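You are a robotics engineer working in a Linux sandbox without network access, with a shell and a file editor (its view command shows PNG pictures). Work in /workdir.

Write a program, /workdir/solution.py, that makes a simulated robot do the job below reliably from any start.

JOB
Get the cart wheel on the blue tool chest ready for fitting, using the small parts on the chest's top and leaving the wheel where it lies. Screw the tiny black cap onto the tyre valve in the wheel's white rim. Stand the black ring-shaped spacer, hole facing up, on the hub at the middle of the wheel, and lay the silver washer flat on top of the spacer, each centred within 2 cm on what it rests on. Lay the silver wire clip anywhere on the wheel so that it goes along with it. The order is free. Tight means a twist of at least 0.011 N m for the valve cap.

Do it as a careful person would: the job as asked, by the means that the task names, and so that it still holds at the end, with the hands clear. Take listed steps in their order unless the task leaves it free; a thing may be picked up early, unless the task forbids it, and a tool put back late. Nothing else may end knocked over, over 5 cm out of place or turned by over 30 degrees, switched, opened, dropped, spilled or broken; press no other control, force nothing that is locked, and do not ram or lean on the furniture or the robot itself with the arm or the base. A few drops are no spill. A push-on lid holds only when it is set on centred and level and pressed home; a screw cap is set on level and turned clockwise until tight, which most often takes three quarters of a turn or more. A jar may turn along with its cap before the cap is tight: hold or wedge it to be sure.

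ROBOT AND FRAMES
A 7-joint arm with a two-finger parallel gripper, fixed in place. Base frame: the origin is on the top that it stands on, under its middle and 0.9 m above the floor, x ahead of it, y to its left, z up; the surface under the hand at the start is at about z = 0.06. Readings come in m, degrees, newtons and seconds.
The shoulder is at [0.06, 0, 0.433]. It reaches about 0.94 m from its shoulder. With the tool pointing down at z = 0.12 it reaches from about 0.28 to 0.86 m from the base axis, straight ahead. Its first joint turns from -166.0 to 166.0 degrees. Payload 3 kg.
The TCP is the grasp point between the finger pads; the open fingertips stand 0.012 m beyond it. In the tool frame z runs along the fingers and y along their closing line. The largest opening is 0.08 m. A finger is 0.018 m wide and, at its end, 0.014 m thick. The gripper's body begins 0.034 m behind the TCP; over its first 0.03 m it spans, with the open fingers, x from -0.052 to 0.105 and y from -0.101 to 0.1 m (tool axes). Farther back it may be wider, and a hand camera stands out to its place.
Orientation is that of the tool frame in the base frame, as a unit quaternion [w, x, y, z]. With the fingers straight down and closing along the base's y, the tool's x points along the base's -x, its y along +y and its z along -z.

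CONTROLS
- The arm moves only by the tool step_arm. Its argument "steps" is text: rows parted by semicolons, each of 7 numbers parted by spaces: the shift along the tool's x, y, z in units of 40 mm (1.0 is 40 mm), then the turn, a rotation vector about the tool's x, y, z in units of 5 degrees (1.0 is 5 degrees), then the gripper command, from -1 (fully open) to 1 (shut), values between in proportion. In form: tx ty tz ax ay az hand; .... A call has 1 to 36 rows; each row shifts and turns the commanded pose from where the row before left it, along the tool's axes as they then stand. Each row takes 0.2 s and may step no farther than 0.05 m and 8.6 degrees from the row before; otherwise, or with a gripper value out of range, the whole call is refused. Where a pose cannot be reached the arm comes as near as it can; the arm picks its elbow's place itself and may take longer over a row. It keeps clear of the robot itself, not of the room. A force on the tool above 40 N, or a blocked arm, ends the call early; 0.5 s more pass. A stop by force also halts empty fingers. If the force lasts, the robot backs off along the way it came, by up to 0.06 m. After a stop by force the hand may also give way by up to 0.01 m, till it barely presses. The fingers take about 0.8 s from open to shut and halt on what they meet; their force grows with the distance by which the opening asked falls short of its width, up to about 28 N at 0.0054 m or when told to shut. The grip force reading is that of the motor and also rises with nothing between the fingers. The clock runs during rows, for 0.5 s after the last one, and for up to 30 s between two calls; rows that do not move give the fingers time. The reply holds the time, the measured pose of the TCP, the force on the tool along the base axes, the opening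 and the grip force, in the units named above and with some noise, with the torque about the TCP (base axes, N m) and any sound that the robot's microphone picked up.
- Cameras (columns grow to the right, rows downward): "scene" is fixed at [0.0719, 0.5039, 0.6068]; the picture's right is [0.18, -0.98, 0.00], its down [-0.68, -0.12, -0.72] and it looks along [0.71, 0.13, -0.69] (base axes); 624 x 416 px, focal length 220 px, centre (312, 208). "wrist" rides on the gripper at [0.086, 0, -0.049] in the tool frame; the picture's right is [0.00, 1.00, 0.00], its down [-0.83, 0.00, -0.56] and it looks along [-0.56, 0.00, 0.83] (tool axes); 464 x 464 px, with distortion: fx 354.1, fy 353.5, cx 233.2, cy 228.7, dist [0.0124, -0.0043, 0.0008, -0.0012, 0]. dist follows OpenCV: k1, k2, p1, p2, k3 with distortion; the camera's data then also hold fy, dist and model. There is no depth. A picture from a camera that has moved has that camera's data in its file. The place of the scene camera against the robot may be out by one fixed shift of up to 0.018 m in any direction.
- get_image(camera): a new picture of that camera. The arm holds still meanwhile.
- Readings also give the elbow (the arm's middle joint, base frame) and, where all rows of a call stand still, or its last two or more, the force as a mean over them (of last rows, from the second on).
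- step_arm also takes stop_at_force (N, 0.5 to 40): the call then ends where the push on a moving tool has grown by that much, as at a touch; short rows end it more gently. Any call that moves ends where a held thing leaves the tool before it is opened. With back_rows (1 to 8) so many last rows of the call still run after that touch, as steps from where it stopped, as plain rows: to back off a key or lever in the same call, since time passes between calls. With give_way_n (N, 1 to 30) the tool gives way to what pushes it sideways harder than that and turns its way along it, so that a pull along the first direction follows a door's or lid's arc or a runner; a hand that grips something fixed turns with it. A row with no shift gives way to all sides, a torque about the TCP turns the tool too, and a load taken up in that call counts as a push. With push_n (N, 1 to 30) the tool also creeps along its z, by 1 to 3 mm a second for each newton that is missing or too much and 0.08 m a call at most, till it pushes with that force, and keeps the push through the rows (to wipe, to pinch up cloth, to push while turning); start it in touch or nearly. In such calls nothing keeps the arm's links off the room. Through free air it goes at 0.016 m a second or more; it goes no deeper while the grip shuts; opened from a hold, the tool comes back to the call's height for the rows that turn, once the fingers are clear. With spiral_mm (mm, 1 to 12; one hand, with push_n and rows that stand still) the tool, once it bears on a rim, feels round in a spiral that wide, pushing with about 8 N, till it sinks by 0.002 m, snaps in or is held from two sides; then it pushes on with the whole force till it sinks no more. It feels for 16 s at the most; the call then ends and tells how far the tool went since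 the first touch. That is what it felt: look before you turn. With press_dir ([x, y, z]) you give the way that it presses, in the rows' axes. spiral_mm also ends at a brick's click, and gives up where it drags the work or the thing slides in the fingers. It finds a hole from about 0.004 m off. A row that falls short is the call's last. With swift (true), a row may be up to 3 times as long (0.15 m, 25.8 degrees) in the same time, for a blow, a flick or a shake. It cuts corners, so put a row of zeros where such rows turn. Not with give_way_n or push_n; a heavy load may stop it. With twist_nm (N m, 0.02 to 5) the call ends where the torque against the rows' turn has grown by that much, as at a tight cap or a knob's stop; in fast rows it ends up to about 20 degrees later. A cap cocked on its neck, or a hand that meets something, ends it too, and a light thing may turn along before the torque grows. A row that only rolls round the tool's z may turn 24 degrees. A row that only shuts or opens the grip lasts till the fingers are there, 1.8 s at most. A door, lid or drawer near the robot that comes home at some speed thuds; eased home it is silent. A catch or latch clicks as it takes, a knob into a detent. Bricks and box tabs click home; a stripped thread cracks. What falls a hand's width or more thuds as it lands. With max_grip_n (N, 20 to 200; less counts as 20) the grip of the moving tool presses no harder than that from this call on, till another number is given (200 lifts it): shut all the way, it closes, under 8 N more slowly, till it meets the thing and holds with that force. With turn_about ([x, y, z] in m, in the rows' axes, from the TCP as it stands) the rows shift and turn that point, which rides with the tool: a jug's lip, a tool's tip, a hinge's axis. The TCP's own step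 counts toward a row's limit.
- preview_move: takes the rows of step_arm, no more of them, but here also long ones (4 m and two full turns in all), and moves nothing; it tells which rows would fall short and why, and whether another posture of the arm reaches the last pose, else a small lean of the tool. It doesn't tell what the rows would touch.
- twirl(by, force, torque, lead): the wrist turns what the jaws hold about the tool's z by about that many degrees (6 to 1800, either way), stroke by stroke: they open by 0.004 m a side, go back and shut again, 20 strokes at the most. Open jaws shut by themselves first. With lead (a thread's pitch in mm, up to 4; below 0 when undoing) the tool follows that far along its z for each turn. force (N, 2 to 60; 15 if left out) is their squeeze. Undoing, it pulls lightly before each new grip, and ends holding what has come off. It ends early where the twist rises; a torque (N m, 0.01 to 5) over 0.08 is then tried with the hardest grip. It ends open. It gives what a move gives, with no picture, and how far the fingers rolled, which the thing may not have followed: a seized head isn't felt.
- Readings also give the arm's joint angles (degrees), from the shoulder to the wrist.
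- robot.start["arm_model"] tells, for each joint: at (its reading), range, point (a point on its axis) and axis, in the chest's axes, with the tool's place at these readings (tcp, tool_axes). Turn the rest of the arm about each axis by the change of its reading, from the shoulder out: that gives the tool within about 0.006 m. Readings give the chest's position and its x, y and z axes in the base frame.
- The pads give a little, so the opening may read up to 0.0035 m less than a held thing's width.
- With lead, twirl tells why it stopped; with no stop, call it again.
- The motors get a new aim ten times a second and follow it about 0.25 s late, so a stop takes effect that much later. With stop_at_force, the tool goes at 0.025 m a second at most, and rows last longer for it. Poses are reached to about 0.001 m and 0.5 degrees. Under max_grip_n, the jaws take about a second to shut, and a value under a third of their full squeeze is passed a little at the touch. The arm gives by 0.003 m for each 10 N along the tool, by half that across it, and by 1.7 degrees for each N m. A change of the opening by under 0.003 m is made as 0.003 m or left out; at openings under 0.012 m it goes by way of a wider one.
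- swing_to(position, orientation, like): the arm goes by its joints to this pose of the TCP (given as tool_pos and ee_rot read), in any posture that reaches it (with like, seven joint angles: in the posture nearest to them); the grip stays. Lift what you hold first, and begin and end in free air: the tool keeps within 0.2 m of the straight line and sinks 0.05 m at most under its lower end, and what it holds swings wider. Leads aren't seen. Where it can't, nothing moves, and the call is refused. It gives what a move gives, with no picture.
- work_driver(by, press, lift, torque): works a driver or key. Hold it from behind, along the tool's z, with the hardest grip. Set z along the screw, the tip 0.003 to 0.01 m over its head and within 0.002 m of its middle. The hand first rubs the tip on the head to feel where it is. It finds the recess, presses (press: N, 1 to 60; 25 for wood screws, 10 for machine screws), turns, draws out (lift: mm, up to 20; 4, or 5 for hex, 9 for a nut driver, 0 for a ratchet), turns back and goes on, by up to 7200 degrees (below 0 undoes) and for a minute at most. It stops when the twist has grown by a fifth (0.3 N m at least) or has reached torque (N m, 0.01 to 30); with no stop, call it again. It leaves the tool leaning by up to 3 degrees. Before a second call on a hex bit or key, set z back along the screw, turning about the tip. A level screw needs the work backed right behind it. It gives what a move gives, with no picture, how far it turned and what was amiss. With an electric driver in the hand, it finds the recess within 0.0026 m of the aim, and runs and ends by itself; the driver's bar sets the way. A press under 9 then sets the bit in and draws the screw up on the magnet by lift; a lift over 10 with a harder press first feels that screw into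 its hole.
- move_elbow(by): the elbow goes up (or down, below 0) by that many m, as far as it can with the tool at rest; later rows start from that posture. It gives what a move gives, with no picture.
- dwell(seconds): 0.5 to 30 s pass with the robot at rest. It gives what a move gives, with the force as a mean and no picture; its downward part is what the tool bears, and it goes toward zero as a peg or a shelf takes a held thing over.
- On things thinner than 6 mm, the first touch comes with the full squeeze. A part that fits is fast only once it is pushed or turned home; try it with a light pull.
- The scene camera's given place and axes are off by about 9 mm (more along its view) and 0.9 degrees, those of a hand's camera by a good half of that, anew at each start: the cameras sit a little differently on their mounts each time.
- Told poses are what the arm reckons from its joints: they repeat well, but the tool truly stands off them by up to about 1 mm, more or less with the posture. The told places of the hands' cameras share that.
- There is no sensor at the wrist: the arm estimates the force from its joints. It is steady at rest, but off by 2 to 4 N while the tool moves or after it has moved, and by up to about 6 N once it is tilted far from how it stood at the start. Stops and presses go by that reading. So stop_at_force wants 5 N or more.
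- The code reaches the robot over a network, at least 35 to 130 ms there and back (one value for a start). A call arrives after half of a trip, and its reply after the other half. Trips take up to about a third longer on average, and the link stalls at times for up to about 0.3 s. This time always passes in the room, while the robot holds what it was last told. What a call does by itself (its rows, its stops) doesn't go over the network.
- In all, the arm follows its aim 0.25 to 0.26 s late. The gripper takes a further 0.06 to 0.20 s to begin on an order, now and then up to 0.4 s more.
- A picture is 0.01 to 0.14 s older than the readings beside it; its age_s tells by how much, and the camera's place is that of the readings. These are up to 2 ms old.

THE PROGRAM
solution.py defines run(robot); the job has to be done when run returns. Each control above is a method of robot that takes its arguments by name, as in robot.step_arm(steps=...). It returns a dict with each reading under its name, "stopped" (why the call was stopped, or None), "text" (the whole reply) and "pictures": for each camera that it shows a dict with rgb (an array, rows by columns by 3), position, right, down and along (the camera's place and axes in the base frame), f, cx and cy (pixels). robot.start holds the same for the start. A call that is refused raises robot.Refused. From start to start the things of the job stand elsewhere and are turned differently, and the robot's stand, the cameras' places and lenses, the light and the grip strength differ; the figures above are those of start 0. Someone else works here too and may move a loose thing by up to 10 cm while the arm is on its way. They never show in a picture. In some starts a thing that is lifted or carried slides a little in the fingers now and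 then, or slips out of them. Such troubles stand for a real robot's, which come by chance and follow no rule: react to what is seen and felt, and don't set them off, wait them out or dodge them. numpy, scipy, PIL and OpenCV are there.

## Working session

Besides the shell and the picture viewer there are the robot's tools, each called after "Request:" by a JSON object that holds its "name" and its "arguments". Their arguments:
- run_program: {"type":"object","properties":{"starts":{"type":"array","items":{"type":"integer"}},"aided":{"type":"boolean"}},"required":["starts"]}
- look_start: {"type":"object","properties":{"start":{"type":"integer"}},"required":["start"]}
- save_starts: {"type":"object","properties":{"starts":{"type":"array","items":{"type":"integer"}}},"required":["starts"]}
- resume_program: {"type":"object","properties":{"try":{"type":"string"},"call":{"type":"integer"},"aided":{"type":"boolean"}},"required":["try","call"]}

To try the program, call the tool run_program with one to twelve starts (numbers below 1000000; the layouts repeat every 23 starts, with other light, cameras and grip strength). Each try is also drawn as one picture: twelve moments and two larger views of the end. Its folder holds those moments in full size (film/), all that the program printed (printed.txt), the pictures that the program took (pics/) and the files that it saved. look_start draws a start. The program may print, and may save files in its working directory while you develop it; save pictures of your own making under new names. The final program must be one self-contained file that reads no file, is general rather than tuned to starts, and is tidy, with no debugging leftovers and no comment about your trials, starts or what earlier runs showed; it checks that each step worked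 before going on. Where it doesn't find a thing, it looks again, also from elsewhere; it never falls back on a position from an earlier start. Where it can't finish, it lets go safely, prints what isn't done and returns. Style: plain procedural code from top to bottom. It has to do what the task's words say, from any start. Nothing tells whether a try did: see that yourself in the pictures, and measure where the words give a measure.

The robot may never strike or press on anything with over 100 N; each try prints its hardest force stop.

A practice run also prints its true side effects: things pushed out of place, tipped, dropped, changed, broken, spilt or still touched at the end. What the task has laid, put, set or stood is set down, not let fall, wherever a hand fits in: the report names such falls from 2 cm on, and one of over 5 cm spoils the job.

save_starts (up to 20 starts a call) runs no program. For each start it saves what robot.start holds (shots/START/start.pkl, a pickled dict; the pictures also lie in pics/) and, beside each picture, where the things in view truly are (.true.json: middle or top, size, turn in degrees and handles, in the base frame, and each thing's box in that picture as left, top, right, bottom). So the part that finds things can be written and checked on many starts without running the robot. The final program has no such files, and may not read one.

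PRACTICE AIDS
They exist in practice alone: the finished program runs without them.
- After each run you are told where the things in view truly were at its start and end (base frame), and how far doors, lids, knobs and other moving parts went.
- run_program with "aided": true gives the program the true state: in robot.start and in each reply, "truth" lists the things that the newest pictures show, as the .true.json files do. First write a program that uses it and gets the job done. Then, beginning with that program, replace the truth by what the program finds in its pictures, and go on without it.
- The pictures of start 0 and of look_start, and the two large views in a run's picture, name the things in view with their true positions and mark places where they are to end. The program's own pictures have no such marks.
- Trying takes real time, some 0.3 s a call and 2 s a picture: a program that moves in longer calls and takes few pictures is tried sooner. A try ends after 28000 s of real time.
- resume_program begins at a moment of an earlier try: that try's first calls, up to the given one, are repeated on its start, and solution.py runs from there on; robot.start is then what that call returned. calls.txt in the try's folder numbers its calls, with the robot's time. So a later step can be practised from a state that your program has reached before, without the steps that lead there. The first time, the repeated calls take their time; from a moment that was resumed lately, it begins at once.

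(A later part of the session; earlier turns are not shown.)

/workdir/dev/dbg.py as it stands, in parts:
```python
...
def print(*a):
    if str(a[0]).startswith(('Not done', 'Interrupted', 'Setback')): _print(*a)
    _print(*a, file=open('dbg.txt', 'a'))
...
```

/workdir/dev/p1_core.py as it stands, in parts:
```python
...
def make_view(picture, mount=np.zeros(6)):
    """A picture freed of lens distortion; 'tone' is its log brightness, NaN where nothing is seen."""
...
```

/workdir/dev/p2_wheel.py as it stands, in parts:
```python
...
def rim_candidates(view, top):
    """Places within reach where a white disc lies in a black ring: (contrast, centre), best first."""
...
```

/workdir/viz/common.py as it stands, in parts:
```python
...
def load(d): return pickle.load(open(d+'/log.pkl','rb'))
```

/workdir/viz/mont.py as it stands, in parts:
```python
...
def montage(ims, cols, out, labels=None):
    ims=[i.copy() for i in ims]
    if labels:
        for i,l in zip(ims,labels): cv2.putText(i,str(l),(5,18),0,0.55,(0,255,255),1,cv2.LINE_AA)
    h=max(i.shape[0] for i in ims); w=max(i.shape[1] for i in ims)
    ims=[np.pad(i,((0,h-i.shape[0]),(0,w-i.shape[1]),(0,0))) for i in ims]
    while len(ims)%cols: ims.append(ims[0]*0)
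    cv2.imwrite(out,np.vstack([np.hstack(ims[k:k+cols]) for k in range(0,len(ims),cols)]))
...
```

Request:
{"name": "run_program", "arguments": {"starts": [230,231,232,233,234,235,236,237,238,239,240,241], "aided": true}}

```text
start 230: the program ran to its end; ended at 48 s after 27 calls; force stops 0; side effects: none; picture: runs/036_start230/film.png
truly, at the start (base frame, m): cart wheel middle [0.485, 0.277, 0.103], turned -176.0 degrees; wheel spacer middle [0.589, 0.564, 0.071], turned 98.0 degrees; axle washer middle [0.647, 0.538, 0.061], turned 131.0 degrees; axle clip middle [0.742, 0.441, 0.061], turned 135.0 degrees
truly, at the end (base frame, m): cart wheel middle [0.485, 0.277, 0.103], turned -176.0 degrees; wheel spacer middle [0.589, 0.564, 0.071], turned 98.0 degrees; axle washer middle [0.647, 0.538, 0.061], turned 131.0 degrees; valve cap middle [0.544, 0.601, 0.066], turned 135.0 degrees; top tool chest drawer middle [0.502, 0.488, -0.03], slid to 0.0 (shut 0.0, open 0.375)
truly, parts that move: top tool chest drawer slides from 0 (shut) to 375 (open) mm: 0 at the start, 0 to 0 on the way, 0 at the end
chest [ 0.572  0.416 45.   ] mount [-2. -1.  2.] t 44.6 {'cap': (2.3, 0.77), 'spacer': (0.5, 0.99), 'clip': (3.2, 1.0), 'washer': (1.2, 1.0)}

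start 231: the program ran to its end; ended at 49 s after 29 calls; force stops 0; side effects: none; picture: runs/036_start231/film.png
truly, at the start (base frame, m): cart wheel middle [0.486, -0.048, 0.103], turned -7.0 degrees; wheel spacer middle [0.842, 0.04, 0.071], turned 118.0 degrees; axle washer middle [0.841, -0.089, 0.061], turned -155.0 degrees; axle clip middle [0.736, -0.213, 0.061], turned 90.0 degrees
truly, at the end (base frame, m): cart wheel middle [0.486, -0.048, 0.103], turned -7.0 degrees; wheel spacer middle [0.842, 0.04, 0.071], turned 118.0 degrees; axle washer middle [0.841, -0.089, 0.061], turned -155.0 degrees; valve cap middle [0.71, 0.04, 0.066], turned 90.0 degrees; top tool chest drawer middle [0.6, -0.01, -0.03], slid to 0.0 (shut 0.0, open 0.375); second tool chest drawer middle [0.6, -0.01, -0.126], slid to 0.0 (shut 0.0, open 0.375)
truly, parts that move: top tool chest drawer slides from 0 (shut) to 375 (open) mm: 0 at the start, 0 to 0 on the way, 0 at the end; second tool chest drawer slides from 0 (shut) to 375 (open) mm: 0 at the start, 0 to 0 on the way, 0 at the end
chest [ 0.598 -0.111 -0.   ] mount [ 1.  4. -2.] t 45.2 {'cap': (0.9, 0.81), 'spacer': (0.4, 1.0), 'washer': (0.1, 1.0), 'clip': (3.6, 1.0)}

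start 232: the program ran to its end; ended at 45 s after 27 calls; force stops 0; side effects: none; picture: runs/036_start232/film.png
truly, at the start (base frame, m): cart wheel middle [0.438, 0.354, 0.103], turned 135.0 degrees; wheel spacer middle [0.523, 0.711, 0.071], turned 43.0 degrees; axle washer middle [0.677, 0.591, 0.061], turned 53.0 degrees; axle clip middle [0.671, 0.441, 0.061], turned 135.0 degrees
truly, at the end (base frame, m): cart wheel middle [0.438, 0.354, 0.103], turned 135.0 degrees; wheel spacer middle [0.523, 0.711, 0.071], turned 43.0 degrees; axle washer middle [0.677, 0.591, 0.061], turned 53.0 degrees; axle clip middle [0.671, 0.441, 0.061], turned 135.0 degrees; valve cap middle [0.474, 0.601, 0.066], turned 135.0 degrees; top tool chest drawer middle [0.432, 0.488, -0.03], slid to 0.0 (shut 0.0, open 0.375)
truly, parts that move: top tool chest drawer slides from 0 (shut) to 375 (open) mm: 0 at the start, 0 to 0 on the way, 0 at the end
chest [ 0.504  0.412 45.6  ] mount [ 1. -3.  5.] t 42.3 {'spacer': (3.5, 0.83), 'cap': (3.3, 0.81), 'washer': (2.5, 1.0), 'clip': (6.8, 1.0)}

start 233: the program ran to its end; ended at 54 s after 31 calls; force stops 0; side effects: none; picture: runs/036_start233/film.png
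truly, at the start (base frame, m): cart wheel middle [0.422, 0.308, 0.103], turned 108.0 degrees; wheel spacer middle [0.62, 0.558, 0.071], turned 144.0 degrees; axle washer middle [0.69, 0.41, 0.061], turned 146.0 degrees; axle clip middle [0.671, 0.441, 0.061], turned 135.0 degrees
truly, at the end (base frame, m): cart wheel middle [0.422, 0.308, 0.103], turned 108.0 degrees; wheel spacer middle [0.62, 0.558, 0.071], turned 144.0 degrees; axle washer middle [0.69, 0.41, 0.061], turned 146.0 degrees; valve cap middle [0.474, 0.601, 0.066], turned 135.0 degrees; top tool chest drawer middle [0.432, 0.488, -0.03], slid to 0.0 (shut 0.0, open 0.375); second tool chest drawer middle [0.432, 0.488, -0.126], slid to 0.0 (shut 0.0, open 0.375)
truly, parts that move: top tool chest drawer slides from 0 (shut) to 375 (open) mm: 0 at the start, 0 to 0 on the way, 0 at the end; second tool chest drawer slides from 0 (shut) to 375 (open) mm: 0 at the start, 0 to 0 on the way, 0 at the end
chest [ 0.502  0.416 45.2  ] mount [1. 2. 2.] t 50.3 {'cap': (0.1, 0.79), 'spacer': (0.7, 0.86), 'washer': (0.4, 1.0), 'clip': (4.1, 1.0)}

start 234: the program ran to its end; ended at 49 s after 29 calls; force stops 0; side effects: none; picture: runs/036_start234/film.png
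truly, at the start (base frame, m): cart wheel middle [0.455, 0.207, 0.103], turned 70.0 degrees; wheel spacer middle [0.765, 0.256, 0.071], turned -48.0 degrees; axle washer middle [0.799, 0.146, 0.061], turned -7.0 degrees; axle clip middle [0.736, 0.037, 0.061], turned 90.0 degrees
truly, at the end (base frame, m): cart wheel middle [0.455, 0.207, 0.103], turned 70.0 degrees; wheel spacer middle [0.765, 0.256, 0.071], turned -48.0 degrees; axle washer middle [0.799, 0.146, 0.061], turned -7.0 degrees; axle clip middle [0.736, 0.037, 0.061], turned 90.0 degrees; valve cap middle [0.71, 0.29, 0.066], turned 90.0 degrees; top tool chest drawer middle [0.6, 0.24, -0.03], slid to 0.0 (shut 0.0, open 0.375); second tool chest drawer middle [0.6, 0.24, -0.126], slid to 0.0 (shut 0.0, open 0.375)
truly, parts that move: top tool chest drawer slides from 0 (shut) to 375 (open) mm: 0 at the start, 0 to 0 on the way, 0 at the end; second tool chest drawer slides from 0 (shut) to 375 (open) mm: 0 at the start, 0 to 0 on the way, 0 at the end
chest [ 0.598  0.14  -0.   ] mount [ 1.  3. -6.] t 44.8 {'cap': (0.5, 0.71), 'spacer': (0.6, 1.0), 'clip': (3.9, 1.0), 'washer': (0.6, 1.0)}

start 235: the program ran to its end; ended at 49 s after 27 calls; force stops 0; side effects: none; picture: runs/036_start235/film.png
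truly, at the start (base frame, m): cart wheel middle [0.436, 0.327, 0.103], turned 140.0 degrees; wheel spacer middle [0.542, 0.548, 0.071], turned -33.0 degrees; axle washer middle [0.651, 0.561, 0.061], turned 41.0 degrees; axle clip middle [0.742, 0.441, 0.061], turned 135.0 degrees
truly, at the end (base frame, m): cart wheel middle [0.436, 0.327, 0.103], turned 140.0 degrees; wheel spacer middle [0.542, 0.548, 0.071], turned -33.0 degrees; axle washer middle [0.651, 0.561, 0.061], turned 41.0 degrees; valve cap middle [0.544, 0.601, 0.066], turned 135.0 degrees; top tool chest drawer middle [0.502, 0.488, -0.03], slid to 0.0 (shut 0.0, open 0.375); second tool chest drawer middle [0.502, 0.488, -0.126], slid to 0.0 (shut 0.0, open 0.375)
truly, parts that move: top tool chest drawer slides from 0 (shut) to 375 (open) mm: 0 at the start, 0 to 0 on the way, 0 at the end; second tool chest drawer slides from 0 (shut) to 375 (open) mm: 0 at the start, 0 to 0 on the way, 0 at the end
chest [ 0.572  0.416 45.   ] mount [-5. -2.  6.] t 44.1 {'cap': (1.6, 0.83), 'washer': (0.8, 1.0), 'spacer': (0.8, 0.89), 'clip': (4.4, 1.0)}

start 236: the program ran to its end; ended at 48 s after 27 calls; force stops 0; side effects: none; picture: runs/036_start236/film.png
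truly, at the start (base frame, m): cart wheel middle [0.405, 0.313, 0.103], turned -24.0 degrees; wheel spacer middle [0.568, 0.562, 0.071], turned -101.0 degrees; axle washer middle [0.628, 0.478, 0.061], turned 15.0 degrees; axle clip middle [0.707, 0.405, 0.061], turned 135.0 degrees
truly, at the end (base frame, m): cart wheel middle [0.405, 0.313, 0.103], turned -24.0 degrees; wheel spacer middle [0.568, 0.562, 0.071], turned -101.0 degrees; axle washer middle [0.628, 0.478, 0.061], turned 15.0 degrees; valve cap middle [0.509, 0.566, 0.066], turned 135.0 degrees; top tool chest drawer middle [0.467, 0.452, -0.03], slid to 0.0 (shut 0.0, open 0.375); second tool chest drawer middle [0.467, 0.452, -0.126], slid to 0.0 (shut 0.0, open 0.375)
truly, parts that move: top tool chest drawer slides from 0 (shut) to 375 (open) mm: 0 at the start, 0 to 0 on the way, 0 at the end; second tool chest drawer slides from 0 (shut) to 375 (open) mm: 0 at the start, 0 to 0 on the way, 0 at the end
chest [ 0.538  0.379 45.2  ] mount [-2.  0.  8.] t 43.8 {'cap': (1.6, 0.83), 'spacer': (0.9, 0.99), 'washer': (1.5, 1.0), 'clip': (3.8, 1.0)}

start 237: the program ran to its end; ended at 49 s after 27 calls; force stops 0; side effects: none; picture: runs/036_start237/film.png
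truly, at the start (base frame, m): cart wheel middle [0.513, 0.288, 0.103], turned 47.0 degrees; wheel spacer middle [0.537, 0.55, 0.071], turned -46.0 degrees; axle washer middle [0.671, 0.576, 0.061], turned 37.0 degrees; axle clip middle [0.707, 0.405, 0.061], turned 135.0 degrees
truly, at the end (base frame, m): cart wheel middle [0.513, 0.288, 0.103], turned 47.0 degrees; wheel spacer middle [0.537, 0.55, 0.071], turned -46.0 degrees; axle washer middle [0.671, 0.576, 0.061], turned 37.0 degrees; valve cap middle [0.509, 0.566, 0.066], turned 135.0 degrees; top tool chest drawer middle [0.467, 0.452, -0.03], slid to 0.0 (shut 0.0, open 0.375); second tool chest drawer middle [0.467, 0.452, -0.126], slid to 0.0 (shut 0.0, open 0.375)
truly, parts that move: top tool chest drawer slides from 0 (shut) to 375 (open) mm: 0 at the start, 0 to 0 on the way, 0 at the end; second tool chest drawer slides from 0 (shut) to 375 (open) mm: 0 at the start, 0 to 0 on the way, 0 at the end
chest [ 0.537  0.38  45.2  ] mount [ 3. -2. -8.] t 45.4 {'cap': (0.8, 0.79), 'spacer': (0.3, 0.99), 'washer': (0.2, 1.0), 'clip': (3.2, 0.99)}

start 238: the program ran to its end; ended at 49 s after 29 calls; force stops 0; side effects: none; picture: runs/036_start238/film.png
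truly, at the start (base frame, m): cart wheel middle [0.452, 0.213, 0.103], turned 32.0 degrees; wheel spacer middle [0.611, 0.516, 0.071], turned -64.0 degrees; axle washer middle [0.672, 0.436, 0.061], turned 68.0 degrees; axle clip middle [0.707, 0.405, 0.061], turned 135.0 degrees; top tool chest drawer middle [0.467, 0.452, -0.03], slid to 0.0 (shut 0.0, open 0.375)
truly, at the end (base frame, m): cart wheel middle [0.452, 0.213, 0.103], turned 32.0 degrees; wheel spacer middle [0.611, 0.516, 0.071], turned -64.0 degrees; axle washer middle [0.672, 0.436, 0.061], turned 68.0 degrees; valve cap middle [0.509, 0.566, 0.066], turned 135.0 degrees; top tool chest drawer middle [0.467, 0.452, -0.03], slid to 0.0 (shut 0.0, open 0.375); second tool chest drawer middle [0.467, 0.452, -0.126], slid to 0.0 (shut 0.0, open 0.375)
truly, parts that move: top tool chest drawer slides from 0 (shut) to 375 (open) mm: 0 at the start, 0 to 0 on the way, 0 at the end; second tool chest drawer slides from 0 (shut) to 375 (open) mm: 0 at the start, 0 to 0 on the way, 0 at the end
chest [ 0.536  0.38  45.   ] mount [ 1. -2.  6.] t 45.9 {'cap': (1.4, 0.77), 'spacer': (0.4, 0.98), 'washer': (0.8, 1.0), 'clip': (3.5, 1.0)}

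start 239: the program ran to its end; ended at 48 s after 27 calls; force stops 0; side effects: none; picture: runs/036_start239/film.png
truly, at the start (base frame, m): cart wheel middle [0.45, 0.26, 0.103], turned -88.0 degrees; wheel spacer middle [0.514, 0.612, 0.071], turned 166.0 degrees; axle washer middle [0.588, 0.507, 0.061], turned -27.0 degrees; axle clip middle [0.707, 0.405, 0.061], turned 135.0 degrees
truly, at the end (base frame, m): cart wheel middle [0.45, 0.26, 0.103], turned -88.0 degrees; wheel spacer middle [0.514, 0.612, 0.071], turned 166.0 degrees; axle washer middle [0.588, 0.507, 0.061], turned -27.0 degrees; valve cap middle [0.509, 0.566, 0.066], turned 135.0 degrees; top tool chest drawer middle [0.467, 0.452, -0.03], slid to 0.0 (shut 0.0, open 0.375); second tool chest drawer middle [0.467, 0.452, -0.126], slid to 0.0 (shut 0.0, open 0.375)
truly, parts that move: top tool chest drawer slides from 0 (shut) to 375 (open) mm: 0 at the start, 0 to 0 on the way, 0 at the end; second tool chest drawer slides from 0 (shut) to 375 (open) mm: 0 at the start, 0 to 0 on the way, 0 at the end
chest [ 0.537  0.38  45.2  ] mount [  2.  -1. -13.] t 43.0 {'cap': (0.6, 0.7), 'spacer': (0.5, 1.0), 'clip': (3.2, 1.0), 'washer': (0.7, 1.0)}

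start 240: the program ran to its end; ended at 49 s after 31 calls; force stops 0; side effects: none; picture: runs/036_start240/film.png
truly, at the start (base frame, m): cart wheel middle [0.519, -0.082, 0.103], turned -2.0 degrees; wheel spacer middle [0.839, 0.033, 0.071], turned 166.0 degrees; axle washer middle [0.808, -0.081, 0.061], turned -24.0 degrees; axle clip middle [0.736, -0.213, 0.061], turned 90.0 degrees
truly, at the end (base frame, m): cart wheel middle [0.519, -0.082, 0.103], turned -2.0 degrees; wheel spacer middle [0.839, 0.033, 0.071], turned 166.0 degrees; axle washer middle [0.808, -0.081, 0.061], turned -24.0 degrees; valve cap middle [0.71, 0.04, 0.066], turned 90.0 degrees; top tool chest drawer middle [0.6, -0.01, -0.03], slid to 0.0 (shut 0.0, open 0.375); second tool chest drawer middle [0.6, -0.01, -0.126], slid to 0.0 (shut 0.0, open 0.375)
truly, parts that move: top tool chest drawer slides from 0 (shut) to 375 (open) mm: 0 at the start, 0 to 0 on the way, 0 at the end; second tool chest drawer slides from 0 (shut) to 375 (open) mm: 0 at the start, 0 to 0 on the way, 0 at the end
chest [ 0.599 -0.111 -0.   ] mount [ 4. -4. -1.] t 46.7 {'cap': (1.1, 0.74), 'spacer': (0.7, 0.99), 'clip': (2.6, 1.0), 'washer': (0.7, 1.0)}

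start 241: the program ran to its end; ended at 45 s after 27 calls; force stops 0; side effects: none; picture: runs/036_start241/film.png
truly, at the start (base frame, m): cart wheel middle [0.402, 0.286, 0.103], turned 63.0 degrees; wheel spacer middle [0.626, 0.549, 0.071], turned 159.0 degrees; axle washer middle [0.666, 0.512, 0.061], turned 42.0 degrees; axle clip middle [0.707, 0.405, 0.061], turned 135.0 degrees; valve cap middle [0.509, 0.566, 0.066], turned 135.0 degrees
truly, at the end (base frame, m): cart wheel middle [0.402, 0.286, 0.103], turned 63.0 degrees; wheel spacer middle [0.626, 0.549, 0.071], turned 159.0 degrees; axle washer middle [0.666, 0.512, 0.061], turned 42.0 degrees; axle clip middle [0.707, 0.405, 0.061], turned 135.0 degrees; valve cap middle [0.509, 0.566, 0.066], turned 135.0 degrees; top tool chest drawer middle [0.467, 0.452, -0.03], slid to 0.0 (shut 0.0, open 0.375); second tool chest drawer middle [0.467, 0.452, -0.126], slid to 0.0 (shut 0.0, open 0.375)
truly, parts that move: top tool chest drawer slides from 0 (shut) to 375 (open) mm: 0 at the start, 0 to 0 on the way, 0 at the end; second tool chest drawer slides from 0 (shut) to 375 (open) mm: 0 at the start, 0 to 0 on the way, 0 at the end
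chest [ 0.537  0.381 45.   ] mount [-1. -0. -5.] t 42.0 {'cap': (1.9, 0.78), 'spacer': (0.9, 0.99), 'washer': (0.3, 1.0), 'clip': (3.1, 1.0)}
```

Request:
{"name": "run_program", "arguments": {"starts": [242,243,244,245,246,247,248,249,250,251,252], "aided": true}}

```text
start 242: the program ran to its end; ended at 52 s after 29 calls; force stops 0; side effects: none; picture: runs/037_start242/film.png
truly, at the start (base frame, m): cart wheel middle [0.438, 0.354, 0.103], turned 135.0 degrees; wheel spacer middle [0.639, 0.596, 0.071], turned -168.0 degrees; axle washer middle [0.681, 0.523, 0.061], turned 23.0 degrees; axle clip middle [0.671, 0.441, 0.061], turned 135.0 degrees
truly, at the end (base frame, m): cart wheel middle [0.438, 0.354, 0.103], turned 135.0 degrees; wheel spacer middle [0.639, 0.596, 0.071], turned -168.0 degrees; axle washer middle [0.681, 0.523, 0.061], turned 23.0 degrees; valve cap middle [0.474, 0.601, 0.066], turned 135.0 degrees; top tool chest drawer middle [0.432, 0.488, -0.03], slid to 0.0 (shut 0.0, open 0.375); second tool chest drawer middle [0.432, 0.488, -0.126], slid to 0.0 (shut 0.0, open 0.375)
truly, parts that move: top tool chest drawer slides from 0 (shut) to 375 (open) mm: 0 at the start, 0 to 0 on the way, 0 at the end; second tool chest drawer slides from 0 (shut) to 375 (open) mm: 0 at the start, 0 to 0 on the way, 0 at the end
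chest [ 0.502  0.416 45.2  ] mount [ 1. -3. -0.] t 47.5 {'spacer': (0.5, 0.89), 'cap': (0.6, 0.78), 'clip': (3.4, 1.0), 'washer': (0.7, 1.0)}

start 243: the program ran to its end; ended at 48 s after 27 calls; force stops 0; side effects: none; picture: runs/037_start243/film.png
truly, at the start (base frame, m): cart wheel middle [0.451, -0.155, 0.103], turned -14.0 degrees; wheel spacer middle [0.723, -0.031, 0.071], turned 98.0 degrees; valve cap middle [0.71, 0.04, 0.066], turned 90.0 degrees; top tool chest drawer middle [0.6, -0.01, -0.03], slid to 0.0 (shut 0.0, open 0.375)
truly, at the end (base frame, m): cart wheel middle [0.451, -0.155, 0.103], turned -14.0 degrees; wheel spacer middle [0.723, -0.031, 0.071], turned 98.0 degrees; axle washer middle [0.753, -0.085, 0.061], turned -125.0 degrees; valve cap middle [0.71, 0.04, 0.066], turned 90.0 degrees; top tool chest drawer middle [0.6, -0.01, -0.03], slid to 0.0 (shut 0.0, open 0.375); second tool chest drawer middle [0.6, -0.01, -0.126], slid to 0.0 (shut 0.0, open 0.375)
truly, parts that move: top tool chest drawer slides from 0 (shut) to 375 (open) mm: 0 at the start, 0 to 0 on the way, 0 at the end; second tool chest drawer slides from 0 (shut) to 375 (open) mm: 0 at the start, 0 to 0 on the way, 0 at the end
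chest [ 0.599 -0.11  -0.   ] mount [-3. -1. -6.] t 44.5 {'cap': (1.6, 0.75), 'spacer': (0.0, 0.97), 'washer': (1.6, 1.0), 'clip': (3.3, 1.0)}

start 244: the program ran to its end; ended at 52 s after 29 calls; force stops 0; side effects: none; picture: runs/037_start244/film.png
truly, at the start (base frame, m): cart wheel middle [0.279, -0.398, 0.103], turned 18.0 degrees; wheel spacer middle [0.616, -0.527, 0.071], turned -14.0 degrees; axle washer middle [0.472, -0.574, 0.061], turned 43.0 degrees; axle clip middle [0.44, -0.672, 0.061], turned 45.0 degrees
truly, at the end (base frame, m): cart wheel middle [0.279, -0.398, 0.103], turned 18.0 degrees; wheel spacer middle [0.616, -0.527, 0.071], turned -14.0 degrees; axle washer middle [0.472, -0.574, 0.061], turned 43.0 degrees; valve cap middle [0.601, -0.474, 0.066], turned 45.0 degrees; top tool chest drawer middle [0.488, -0.432, -0.03], slid to 0.0 (shut 0.0, open 0.375); second tool chest drawer middle [0.488, -0.432, -0.126], slid to 0.0 (shut 0.0, open 0.375)
truly, parts that move: top tool chest drawer slides from 0 (shut) to 375 (open) mm: 0 at the start, 0 to 0 on the way, 0 at the end; second tool chest drawer slides from 0 (shut) to 375 (open) mm: 0 at the start, 0 to 0 on the way, 0 at the end
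chest [  0.414  -0.502 -44.8  ] mount [ 2. -1.  6.] t 47.9 {'cap': (1.3, 0.79), 'spacer': (0.7, 1.0), 'washer': (0.5, 1.0), 'clip': (3.9, 1.0)}

start 245: the program ran to its end; ended at 49 s after 29 calls; force stops 0; side effects: none; picture: runs/037_start245/film.png
truly, at the start (base frame, m): cart wheel middle [0.439, -0.176, 0.103], turned 85.0 degrees; wheel spacer middle [0.732, -0.076, 0.071], turned -90.0 degrees; axle washer middle [0.778, -0.234, 0.061], turned -177.0 degrees; axle clip middle [0.736, -0.213, 0.061], turned 90.0 degrees
truly, at the end (base frame, m): cart wheel middle [0.439, -0.176, 0.103], turned 85.0 degrees; wheel spacer middle [0.732, -0.076, 0.071], turned -90.0 degrees; valve cap middle [0.71, 0.04, 0.066], turned 90.0 degrees; top tool chest drawer middle [0.6, -0.01, -0.03], slid to 0.0 (shut 0.0, open 0.375); second tool chest drawer middle [0.6, -0.01, -0.126], slid to 0.0 (shut 0.0, open 0.375)
truly, parts that move: top tool chest drawer slides from 0 (shut) to 375 (open) mm: 0 at the start, 0 to 0 on the way, 0 at the end; second tool chest drawer slides from 0 (shut) to 375 (open) mm: 0 at the start, 0 to 0 on the way, 0 at the end
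chest [ 0.597 -0.111 -0.   ] mount [ 1. -2.  1.] t 45.8 {'spacer': (0.8, 0.96), 'cap': (0.6, 0.77), 'washer': (0.3, 1.0), 'clip': (2.8, 1.0)}

start 246: the program ran to its end; ended at 47 s after 27 calls; force stops 0; side effects: none; picture: runs/037_start246/film.png
truly, at the start (base frame, m): cart wheel middle [0.415, 0.302, 0.103], turned 13.0 degrees; wheel spacer middle [0.552, 0.631, 0.071], turned 172.0 degrees; axle washer middle [0.645, 0.453, 0.061], turned 101.0 degrees; axle clip middle [0.707, 0.405, 0.061], turned 135.0 degrees
truly, at the end (base frame, m): cart wheel middle [0.415, 0.302, 0.103], turned 13.0 degrees; wheel spacer middle [0.552, 0.631, 0.071], turned 172.0 degrees; axle washer middle [0.645, 0.453, 0.061], turned 101.0 degrees; valve cap middle [0.509, 0.566, 0.066], turned 135.0 degrees; top tool chest drawer middle [0.467, 0.452, -0.03], slid to 0.0 (shut 0.0, open 0.375); second tool chest drawer middle [0.467, 0.452, -0.126], slid to 0.0 (shut 0.0, open 0.375)
truly, parts that move: top tool chest drawer slides from 0 (shut) to 375 (open) mm: 0 at the start, 0 to 0 on the way, 0 at the end; second tool chest drawer slides from 0 (shut) to 375 (open) mm: 0 at the start, 0 to 0 on the way, 0 at the end
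chest [ 0.537  0.38  45.2  ] mount [ 4. -2.  6.] t 44.4 {'cap': (1.2, 0.74), 'spacer': (0.2, 1.0), 'washer': (0.7, 1.0), 'clip': (3.3, 1.0)}

start 247: the program ran to its end; ended at 47 s after 27 calls; force stops 0; side effects: none; picture: runs/037_start247/film.png
truly, at the start (base frame, m): cart wheel middle [0.448, -0.127, 0.103], turned -37.0 degrees; wheel spacer middle [0.714, -0.042, 0.071], turned 33.0 degrees; axle washer middle [0.726, -0.154, 0.061], turned 65.0 degrees; axle clip middle [0.736, -0.213, 0.061], turned 90.0 degrees; valve cap middle [0.71, 0.04, 0.066], turned 90.0 degrees
truly, at the end (base frame, m): cart wheel middle [0.448, -0.127, 0.103], turned -37.0 degrees; wheel spacer middle [0.714, -0.042, 0.071], turned 33.0 degrees; axle washer middle [0.726, -0.154, 0.061], turned 65.0 degrees; valve cap middle [0.71, 0.04, 0.066], turned 90.0 degrees; top tool chest drawer middle [0.6, -0.01, -0.03], slid to 0.0 (shut 0.0, open 0.375); second tool chest drawer middle [0.6, -0.01, -0.126], slid to 0.0 (shut 0.0, open 0.375)
truly, parts that move: top tool chest drawer slides from 0 (shut) to 375 (open) mm: 0 at the start, 0 to 0 on the way, 0 at the end; second tool chest drawer slides from 0 (shut) to 375 (open) mm: 0 at the start, 0 to 0 on the way, 0 at the end
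chest [ 0.597 -0.11  -0.   ] mount [-1.  1.  8.] t 43.2 {'cap': (0.2, 0.77), 'spacer': (1.8, 0.98), 'washer': (2.5, 1.0), 'clip': (3.9, 1.0)}

start 248: the program ran to its end; ended at 44 s after 27 calls; force stops 0; side effects: none; picture: runs/037_start248/film.png
truly, at the start (base frame, m): cart wheel middle [0.447, -0.016, 0.103], turned 96.0 degrees; wheel spacer middle [0.782, 0.003, 0.071], turned -145.0 degrees; axle washer middle [0.708, -0.029, 0.061], turned -44.0 degrees; axle clip middle [0.736, -0.163, 0.061], turned 90.0 degrees; valve cap middle [0.71, 0.09, 0.066], turned 90.0 degrees; top tool chest drawer middle [0.6, 0.04, -0.03], slid to 0.0 (shut 0.0, open 0.375)
truly, at the end (base frame, m): cart wheel middle [0.447, -0.016, 0.103], turned 96.0 degrees; wheel spacer middle [0.782, 0.003, 0.071], turned -145.0 degrees; axle washer middle [0.708, -0.029, 0.061], turned -44.0 degrees; valve cap middle [0.71, 0.09, 0.066], turned 90.0 degrees; top tool chest drawer middle [0.6, 0.04, -0.03], slid to 0.0 (shut 0.0, open 0.375); second tool chest drawer middle [0.6, 0.04, -0.126], slid to 0.0 (shut 0.0, open 0.375)
truly, parts that move: top tool chest drawer slides from 0 (shut) to 375 (open) mm: 0 at the start, 0 to 0 on the way, 0 at the end; second tool chest drawer slides from 0 (shut) to 375 (open) mm: 0 at the start, 0 to 0 on the way, 0 at the end
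chest [ 0.599 -0.058 -0.   ] mount [-4. -2.  3.] t 41.0 {'spacer': (0.3, 0.99), 'cap': (0.9, 0.76), 'clip': (3.0, 1.0), 'washer': (1.3, 1.0)}

start 249: the program ran to its end; ended at 50 s after 29 calls; force stops 0; side effects: none; picture: runs/037_start249/film.png
truly, at the start (base frame, m): cart wheel middle [0.453, 0.257, 0.103], turned -170.0 degrees; wheel spacer middle [0.581, 0.518, 0.071], turned 100.0 degrees; axle washer middle [0.676, 0.529, 0.061], turned 59.0 degrees; axle clip middle [0.707, 0.405, 0.061], turned 135.0 degrees
truly, at the end (base frame, m): cart wheel middle [0.453, 0.257, 0.103], turned -170.0 degrees; wheel spacer middle [0.581, 0.518, 0.071], turned 100.0 degrees; axle washer middle [0.676, 0.529, 0.061], turned 59.0 degrees; valve cap middle [0.509, 0.566, 0.066], turned 135.0 degrees; top tool chest drawer middle [0.467, 0.452, -0.03], slid to 0.0 (shut 0.0, open 0.375); second tool chest drawer middle [0.467, 0.452, -0.126], slid to 0.0 (shut 0.0, open 0.375)
truly, parts that move: top tool chest drawer slides from 0 (shut) to 375 (open) mm: 0 at the start, 0 to 0 on the way, 0 at the end; second tool chest drawer slides from 0 (shut) to 375 (open) mm: 0 at the start, 0 to 0 on the way, 0 at the end
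chest [ 0.539  0.379 45.   ] mount [-2.  1.  2.] t 45.5 {'spacer': (2.9, 0.99), 'cap': (3.2, 0.86), 'washer': (2.8, 1.0), 'clip': (4.7, 1.0)}

start 250: the program ran to its end; ended at 58 s after 31 calls; force stops 0; side effects: none; picture: runs/037_start250/film.png
truly, at the start (base frame, m): cart wheel middle [0.24, -0.425, 0.103], turned -126.0 degrees; wheel spacer middle [0.513, -0.597, 0.071], turned 157.0 degrees; axle washer middle [0.421, -0.565, 0.061], turned 125.0 degrees; axle clip middle [0.37, -0.672, 0.061], turned 45.0 degrees
truly, at the end (base frame, m): cart wheel middle [0.24, -0.425, 0.103], turned -126.0 degrees; wheel spacer middle [0.513, -0.597, 0.071], turned 157.0 degrees; axle washer middle [0.421, -0.565, 0.061], turned 125.0 degrees; axle clip middle [0.37, -0.672, 0.061], turned 45.0 degrees; valve cap middle [0.53, -0.474, 0.066], turned 45.0 degrees; top tool chest drawer middle [0.417, -0.432, -0.03], slid to 0.0 (shut 0.0, open 0.375)
truly, parts that move: top tool chest drawer slides from 0 (shut) to 375 (open) mm: 0 at the start, 0 to 0 on the way, 0 at the end
chest [  0.344  -0.501 -44.8  ] mount [0. 0. 8.] t 54.6 {'cap': (0.2, 0.7), 'spacer': (0.8, 0.99), 'washer': (0.9, 1.0), 'clip': (4.2, 1.0)}

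start 251: the program ran to its end; ended at 31 s after 21 calls; force stops 0; side effects: none; picture: runs/037_start251/film.png
truly, at the start (base frame, m): cart wheel middle [0.494, -0.139, 0.103], turned -100.0 degrees; wheel spacer middle [0.856, -0.069, 0.071], turned 77.0 degrees; axle washer middle [0.719, -0.12, 0.061], turned 86.0 degrees; valve cap middle [0.71, 0.04, 0.066], turned 90.0 degrees
truly, at the end (base frame, m): cart wheel middle [0.494, -0.139, 0.103], turned -100.0 degrees; wheel spacer middle [0.856, -0.069, 0.071], turned 77.0 degrees; axle washer middle [0.719, -0.12, 0.061], turned 86.0 degrees; axle clip middle [0.736, -0.213, 0.061], turned 90.0 degrees; valve cap middle [0.71, 0.04, 0.066], turned 90.0 degrees; top tool chest drawer middle [0.6, -0.01, -0.03], slid to 0.0 (shut 0.0, open 0.375)
truly, parts that move: top tool chest drawer slides from 0 (shut) to 375 (open) mm: 0 at the start, 0 to 0 on the way, 0 at the end
EXCEPTION <run_path>.Failed: the wheel was not found

start 252: the program ran to its end; ended at 45 s after 27 calls; force stops 0; side effects: none; picture: runs/037_start252/film.png
truly, at the start (base frame, m): cart wheel middle [0.474, 0.318, 0.103], turned 135.0 degrees; wheel spacer middle [0.697, 0.569, 0.071], turned -68.0 degrees; axle washer middle [0.684, 0.51, 0.061], turned 88.0 degrees; axle clip middle [0.707, 0.405, 0.061], turned 135.0 degrees; valve cap middle [0.509, 0.566, 0.066], turned 135.0 degrees; top tool chest drawer middle [0.467, 0.452, -0.03], slid to 0.0 (shut 0.0, open 0.375)
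truly, at the end (base frame, m): cart wheel middle [0.474, 0.318, 0.103], turned 135.0 degrees; wheel spacer middle [0.697, 0.569, 0.071], turned -68.0 degrees; axle washer middle [0.684, 0.51, 0.061], turned 88.0 degrees; valve cap middle [0.509, 0.566, 0.066], turned 135.0 degrees; top tool chest drawer middle [0.467, 0.452, -0.03], slid to 0.0 (shut 0.0, open 0.375); second tool chest drawer middle [0.467, 0.452, -0.126], slid to 0.0 (shut 0.0, open 0.375)
truly, parts that move: top tool chest drawer slides from 0 (shut) to 375 (open) mm: 0 at the start, 0 to 0 on the way, 0 at the end; second tool chest drawer slides from 0 (shut) to 375 (open) mm: 0 at the start, 0 to 0 on the way, 0 at the end
chest [ 0.536  0.38  45.2  ] mount [ -1.  -2. -10.] t 41.8 {'cap': (1.2, 0.78), 'spacer': (1.2, 0.91), 'washer': (1.2, 1.0), 'clip': (3.1, 1.0)}
```

```bash
cd /workdir && cat viz/common.py; python - <<'E'
exec(open('viz/common.py').read())
import glob
for d in sorted(glob.glob('runs/03[67]_*')):
    L=load(d); st=L[-1]['state']
    tr={t['name']:t for l in L for t in l['truth']}
    w=tr['cart wheel']
    print(d[5:], 'wheel err', (1000*(st['wheel']-np.r_[w['centre'][:2],0.06])).round(1), 'valve', round((st['valve_angle']-w['yaw']+180)%360-180,1), 'rot', np.degrees(st['mount'][3:]).round(2), (1000*st['mount'][:3]).round(1))
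E
```

```text
for f in ('p1_core','p2_wheel','p3_parts'): exec(open(f'dev/{f}.py').read())
import pickle, glob, sys, time
from collections import defaultdict
sys.path.insert(0,'viz'); from mont import montage
np.set_printoptions(precision=4, suppress=True, linewidth=160)
NAME={'valve cap':'cap','wheel spacer':'spacer','axle washer':'washer','axle clip':'clip','cart wheel':'wheel'}
def view_of(l,**over):
    class R:
        def get_image(self,camera): return {'pictures':{'wrist':l['pic']}}
    s=dict(l['state'],robot=R(),reading=l['reading']); s.setdefault('mount',np.zeros(6)); s.update(over); return s,look(s)
def load(d): return pickle.load(open(d+'/log.pkl','rb'))
036_start230 wheel err [0.6 0.5 0.6] valve 0.0 rot [ 0.04 -0.13  0.42] [-1.7 -1.   2.5]
036_start231 wheel err [-0.3  0.1  0.1] valve -0.5 rot [ 0.63  0.63 -0.04] [ 1.   4.4 -1.7]
036_start232 wheel err [ 1.  -1.4  0.4] valve 0.8 rot [-0.24  0.51 -0.89] [ 0.6 -2.6  5.3]
036_start233 wheel err [ 0.1 -0.4  0.5] valve -0.2 rot [ 0.19 -0.33 -0.34] [1.3 2.2 2.1]
036_start234 wheel err [-0.8  0.5  0.8] valve -0.2 rot [0.12 0.7  0.03] [ 0.6  3.4 -6. ]
036_start235 wheel err [ 0.3 -0.3 -0.2] valve 0.0 rot [ 0.03  0.36 -0.33] [-4.6 -2.4  6.4]
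036_start236 wheel err [ 0.6 -0.2  0.3] valve -0.2 rot [ 0.03 -0.4  -0.39] [-2.   0.2  7.7]
036_start237 wheel err [0.3 0.6 0.3] valve 0.0 rot [-0.1   0.04 -0.47] [ 2.8 -1.9 -8.3]
036_start238 wheel err [ 0.2 -0.4  0.6] valve -0.5 rot [ 0.41 -0.26  0.16] [ 1.  -1.5  6. ]
036_start239 wheel err [-0.3  0.1  0.4] valve 0.0 rot [-0.37 -0.03  0.01] [  2.3  -0.5 -12.8]
036_start240 wheel err [0.4 0.3 1. ] valve 0.0 rot [-0.15 -0.2   0.2 ] [ 3.7 -4.1 -0.9]
036_start241 wheel err [ 0.1 -0.   0.3] valve -0.2 rot [ 0.    0.12 -0.03] [-0.7 -0.1 -5.2]
037_start242 wheel err [0.4 0.1 1.1] valve -0.2 rot [ 0.15  0.05 -0.11] [ 1.2 -2.9 -0.1]
037_start243 wheel err [ 0.3 -0.1  0.8] valve -0.2 rot [-0.18 -0.47  0.74] [-2.9 -1.3 -5.7]
037_start244 wheel err [-0.  -0.3  0.5] valve 0.5 rot [-0.26  0.08 -0.4 ] [ 2.1 -0.6  6. ]
037_start245 wheel err [-0.1  0.3  0.4] valve 0.0 rot [-0.13 -0.21  0.92] [ 1.1 -1.7  1.2]
037_start246 wheel err [0.2 0.1 0.5] valve 0.2 rot [-0.08  0.25  0.21] [ 3.9 -2.4  6. ]
037_start247 wheel err [-0.8  0.1  0.6] valve -0.8 rot [ 0.31 -0.14  0.33] [-1.4  0.6  8. ]
037_start248 wheel err [0.  0.5 0.5] valve 0.0 rot [ 0.18 -0.14  0.11] [-3.9 -2.5  3.1]
037_start249 wheel err [ 0.8 -0.7  1.3] valve 0.0 rot [-0.65 -0.1  -0.43] [-2.2  0.8  2.5]
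037_start250 wheel err [-0.3  0.3  0.8] valve 0.2 rot [-0.18  0.33 -0.01] [0.1 0.1 8.3]Traceback (most recent call last):
  File "<stdin>", line 7, in <module>
KeyError: 'wheel'
```

```bash
cd /workdir && cat runs/037_start251/dbg.txt; cat runs/037_start251/calls.txt | cut -c1-120; cat viz/pick.py; ls runs/037_start251/pics
```

```text
LOOK 0 find_wheel t=2
LOOK 1 find_wheel t=6
LOOK 2 find_wheel t=11
LOOK 3 find_wheel t=14
LOOK 4 find_wheel t=17
LOOK 5 find_wheel t=26
LOOK 6 find_wheel t=27
LOOK 7 find_wheel t=31
Traceback (most recent call last):
  File "solution.py", line 1467, in run
    _run(robot)
    ~~~~^^^^^^^
  File "solution.py", line 1477, in _run
    survey_chest(s)
    ~~~~~~~~~~~~^^^
  File "solution.py", line 1373, in survey_chest
    views = measure_wheel(s)
  File "solution.py", line 459, in measure_wheel
    centre, nearer = find_wheel(s)
                     ~~~~~~~~~~^^^
  File "solution.py", line 414, in find_wheel
    raise Failed('the wheel was not found')
<run_path>.Failed: the wheel was not found

1 2.3 s step_arm
2 2.4 s get_image
3 2.5 s get_image
4 5.5 s step_arm
5 5.6 s get_image
6 5.7 s get_image
7 10.6 s step_arm
8 10.7 s get_image
9 10.8 s get_image
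10 13.9 s step_arm
11 14.0 s get_image
12 14.1 s get_image
13 17.4 s step_arm
14 17.4 s get_image
15 17.6 s get_image
16 25.7 s step_arm
17 25.8 s get_image
18 26.6 s step_arm
19 26.7 s get_image
20 30.8 s step_arm
21 30.9 s get_image
import sys,pickle,numpy as np; sys.path.insert(0,'viz'); from mont import montage
import glob,cv2
# usage: pick.py cols gamma scale run:idx,idx ...
ims=[];labs=[]
for a in sys.argv[4:]:
    r,ii=a.split(':'); L=pickle.load(open(glob.glob('runs/%s_start%s'%tuple(r.split('_')))[0]+'/log.pkl','rb'))
    for i in ii.split(','):
        for j in ([int(i)] if i.lstrip('-').isdigit() else [k for k,l in enumerate(L) if l['tag']==i]):
            im=((L[j]['pic']['rgb'][:,:,::-1]/255.)**float(sys.argv[2])*255).astype(np.uint8)
            ims.append(cv2.resize(im,None,fx=float(sys.argv[3]),fy=float(sys.argv[3]),interpolation=cv2.INTER_AREA)); labs.append('%s %d %s'%(r,j,L[j]['tag']))
montage(ims,int(sys.argv[1]),'viz/m.png',labs)
000_scene.json
000_scene.png
000_wrist.json
000_wrist.png
002_scene.json
002_scene.png
003_wrist.json
003_wrist.png
005_scene.json
005_scene.png
006_wrist.json
006_wrist.png
008_scene.json
008_scene.png
009_wrist.json
009_wrist.png
011_scene.json
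011_scene.png
012_wrist.json
012_wrist.png
014_scene.json
014_scene.png
015_wrist.json
015_wrist.png
018_wrist.json
018_wrist.png
020_wrist.json
020_wrist.png
023_wrist.json
023_wrist.png
```

View /workdir/runs/037_start251/film.png

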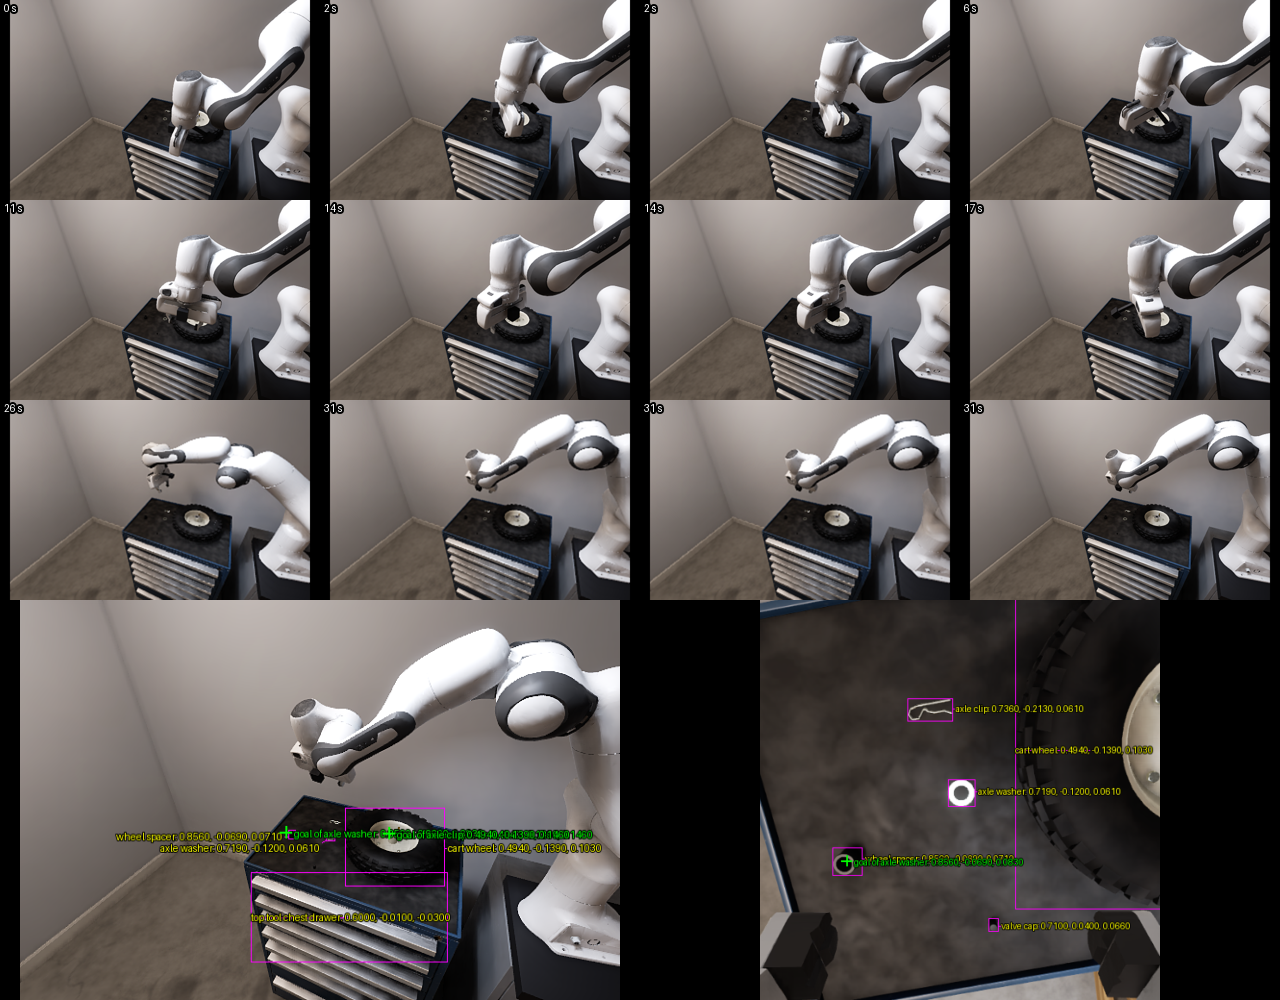

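```bash
cd /workdir && python - <<'E'
exec(open('viz/common.py').read())
import json
d='runs/037_start251/pics/'
ims=[];labs=[]
for f in sorted(glob.glob(d+'*.png')):
    j=json.load(open(f[:-4]+'.json'))
    rgb=cv2.imread(f)[:,:,::-1].copy()
    pic=dict(j,rgb=rgb)
    if 'f' not in pic: print(j); break
    v=make_view(pic)
    c=rim_candidates(v,0.06)
    print(f[-13:], [(round(a,2),b[:2].round(3)) for a,b in c[:3]])
    ims.append(cv2.resize(rgb[:,:,::-1],(312,312) if 'wrist' in f else (468,312))[:, :312] if 'wrist' in f else cv2.resize(rgb[52:364,250:562,::-1],(312,312))); labs.append(f[-13:])
montage(ims,5,'viz/m.png',labs)
E
```

```text
000_scene.png [(0.45, array([ 0.612, -0.128])), (0.38, array([ 0.428, -0.14 ]))]
000_wrist.png []
002_scene.png [(0.37, array([ 0.484, -0.148])), (0.36, array([ 0.492, -0.052]))]
003_wrist.png []
005_scene.png [(0.3, array([ 0.652, -0.012])), (0.3, array([ 0.676, -0.136])), (0.25, array([ 0.456, -0.052]))]
006_wrist.png []
008_scene.png [(0.44, array([ 0.696, -0.156])), (0.41, array([ 0.46 , -0.148])), (0.29, array([ 0.46 , -0.068]))]
009_wrist.png []
011_scene.png [(0.56, array([ 0.72 , -0.124])), (0.47, array([ 0.424, -0.14 ])), (0.45, array([ 0.436, -0.072]))]
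012_wrist.png []
014_scene.png [(0.51, array([ 0.472, -0.044]))]
015_wrist.png []
018_wrist.png []
020_wrist.png []
023_wrist.png []
```

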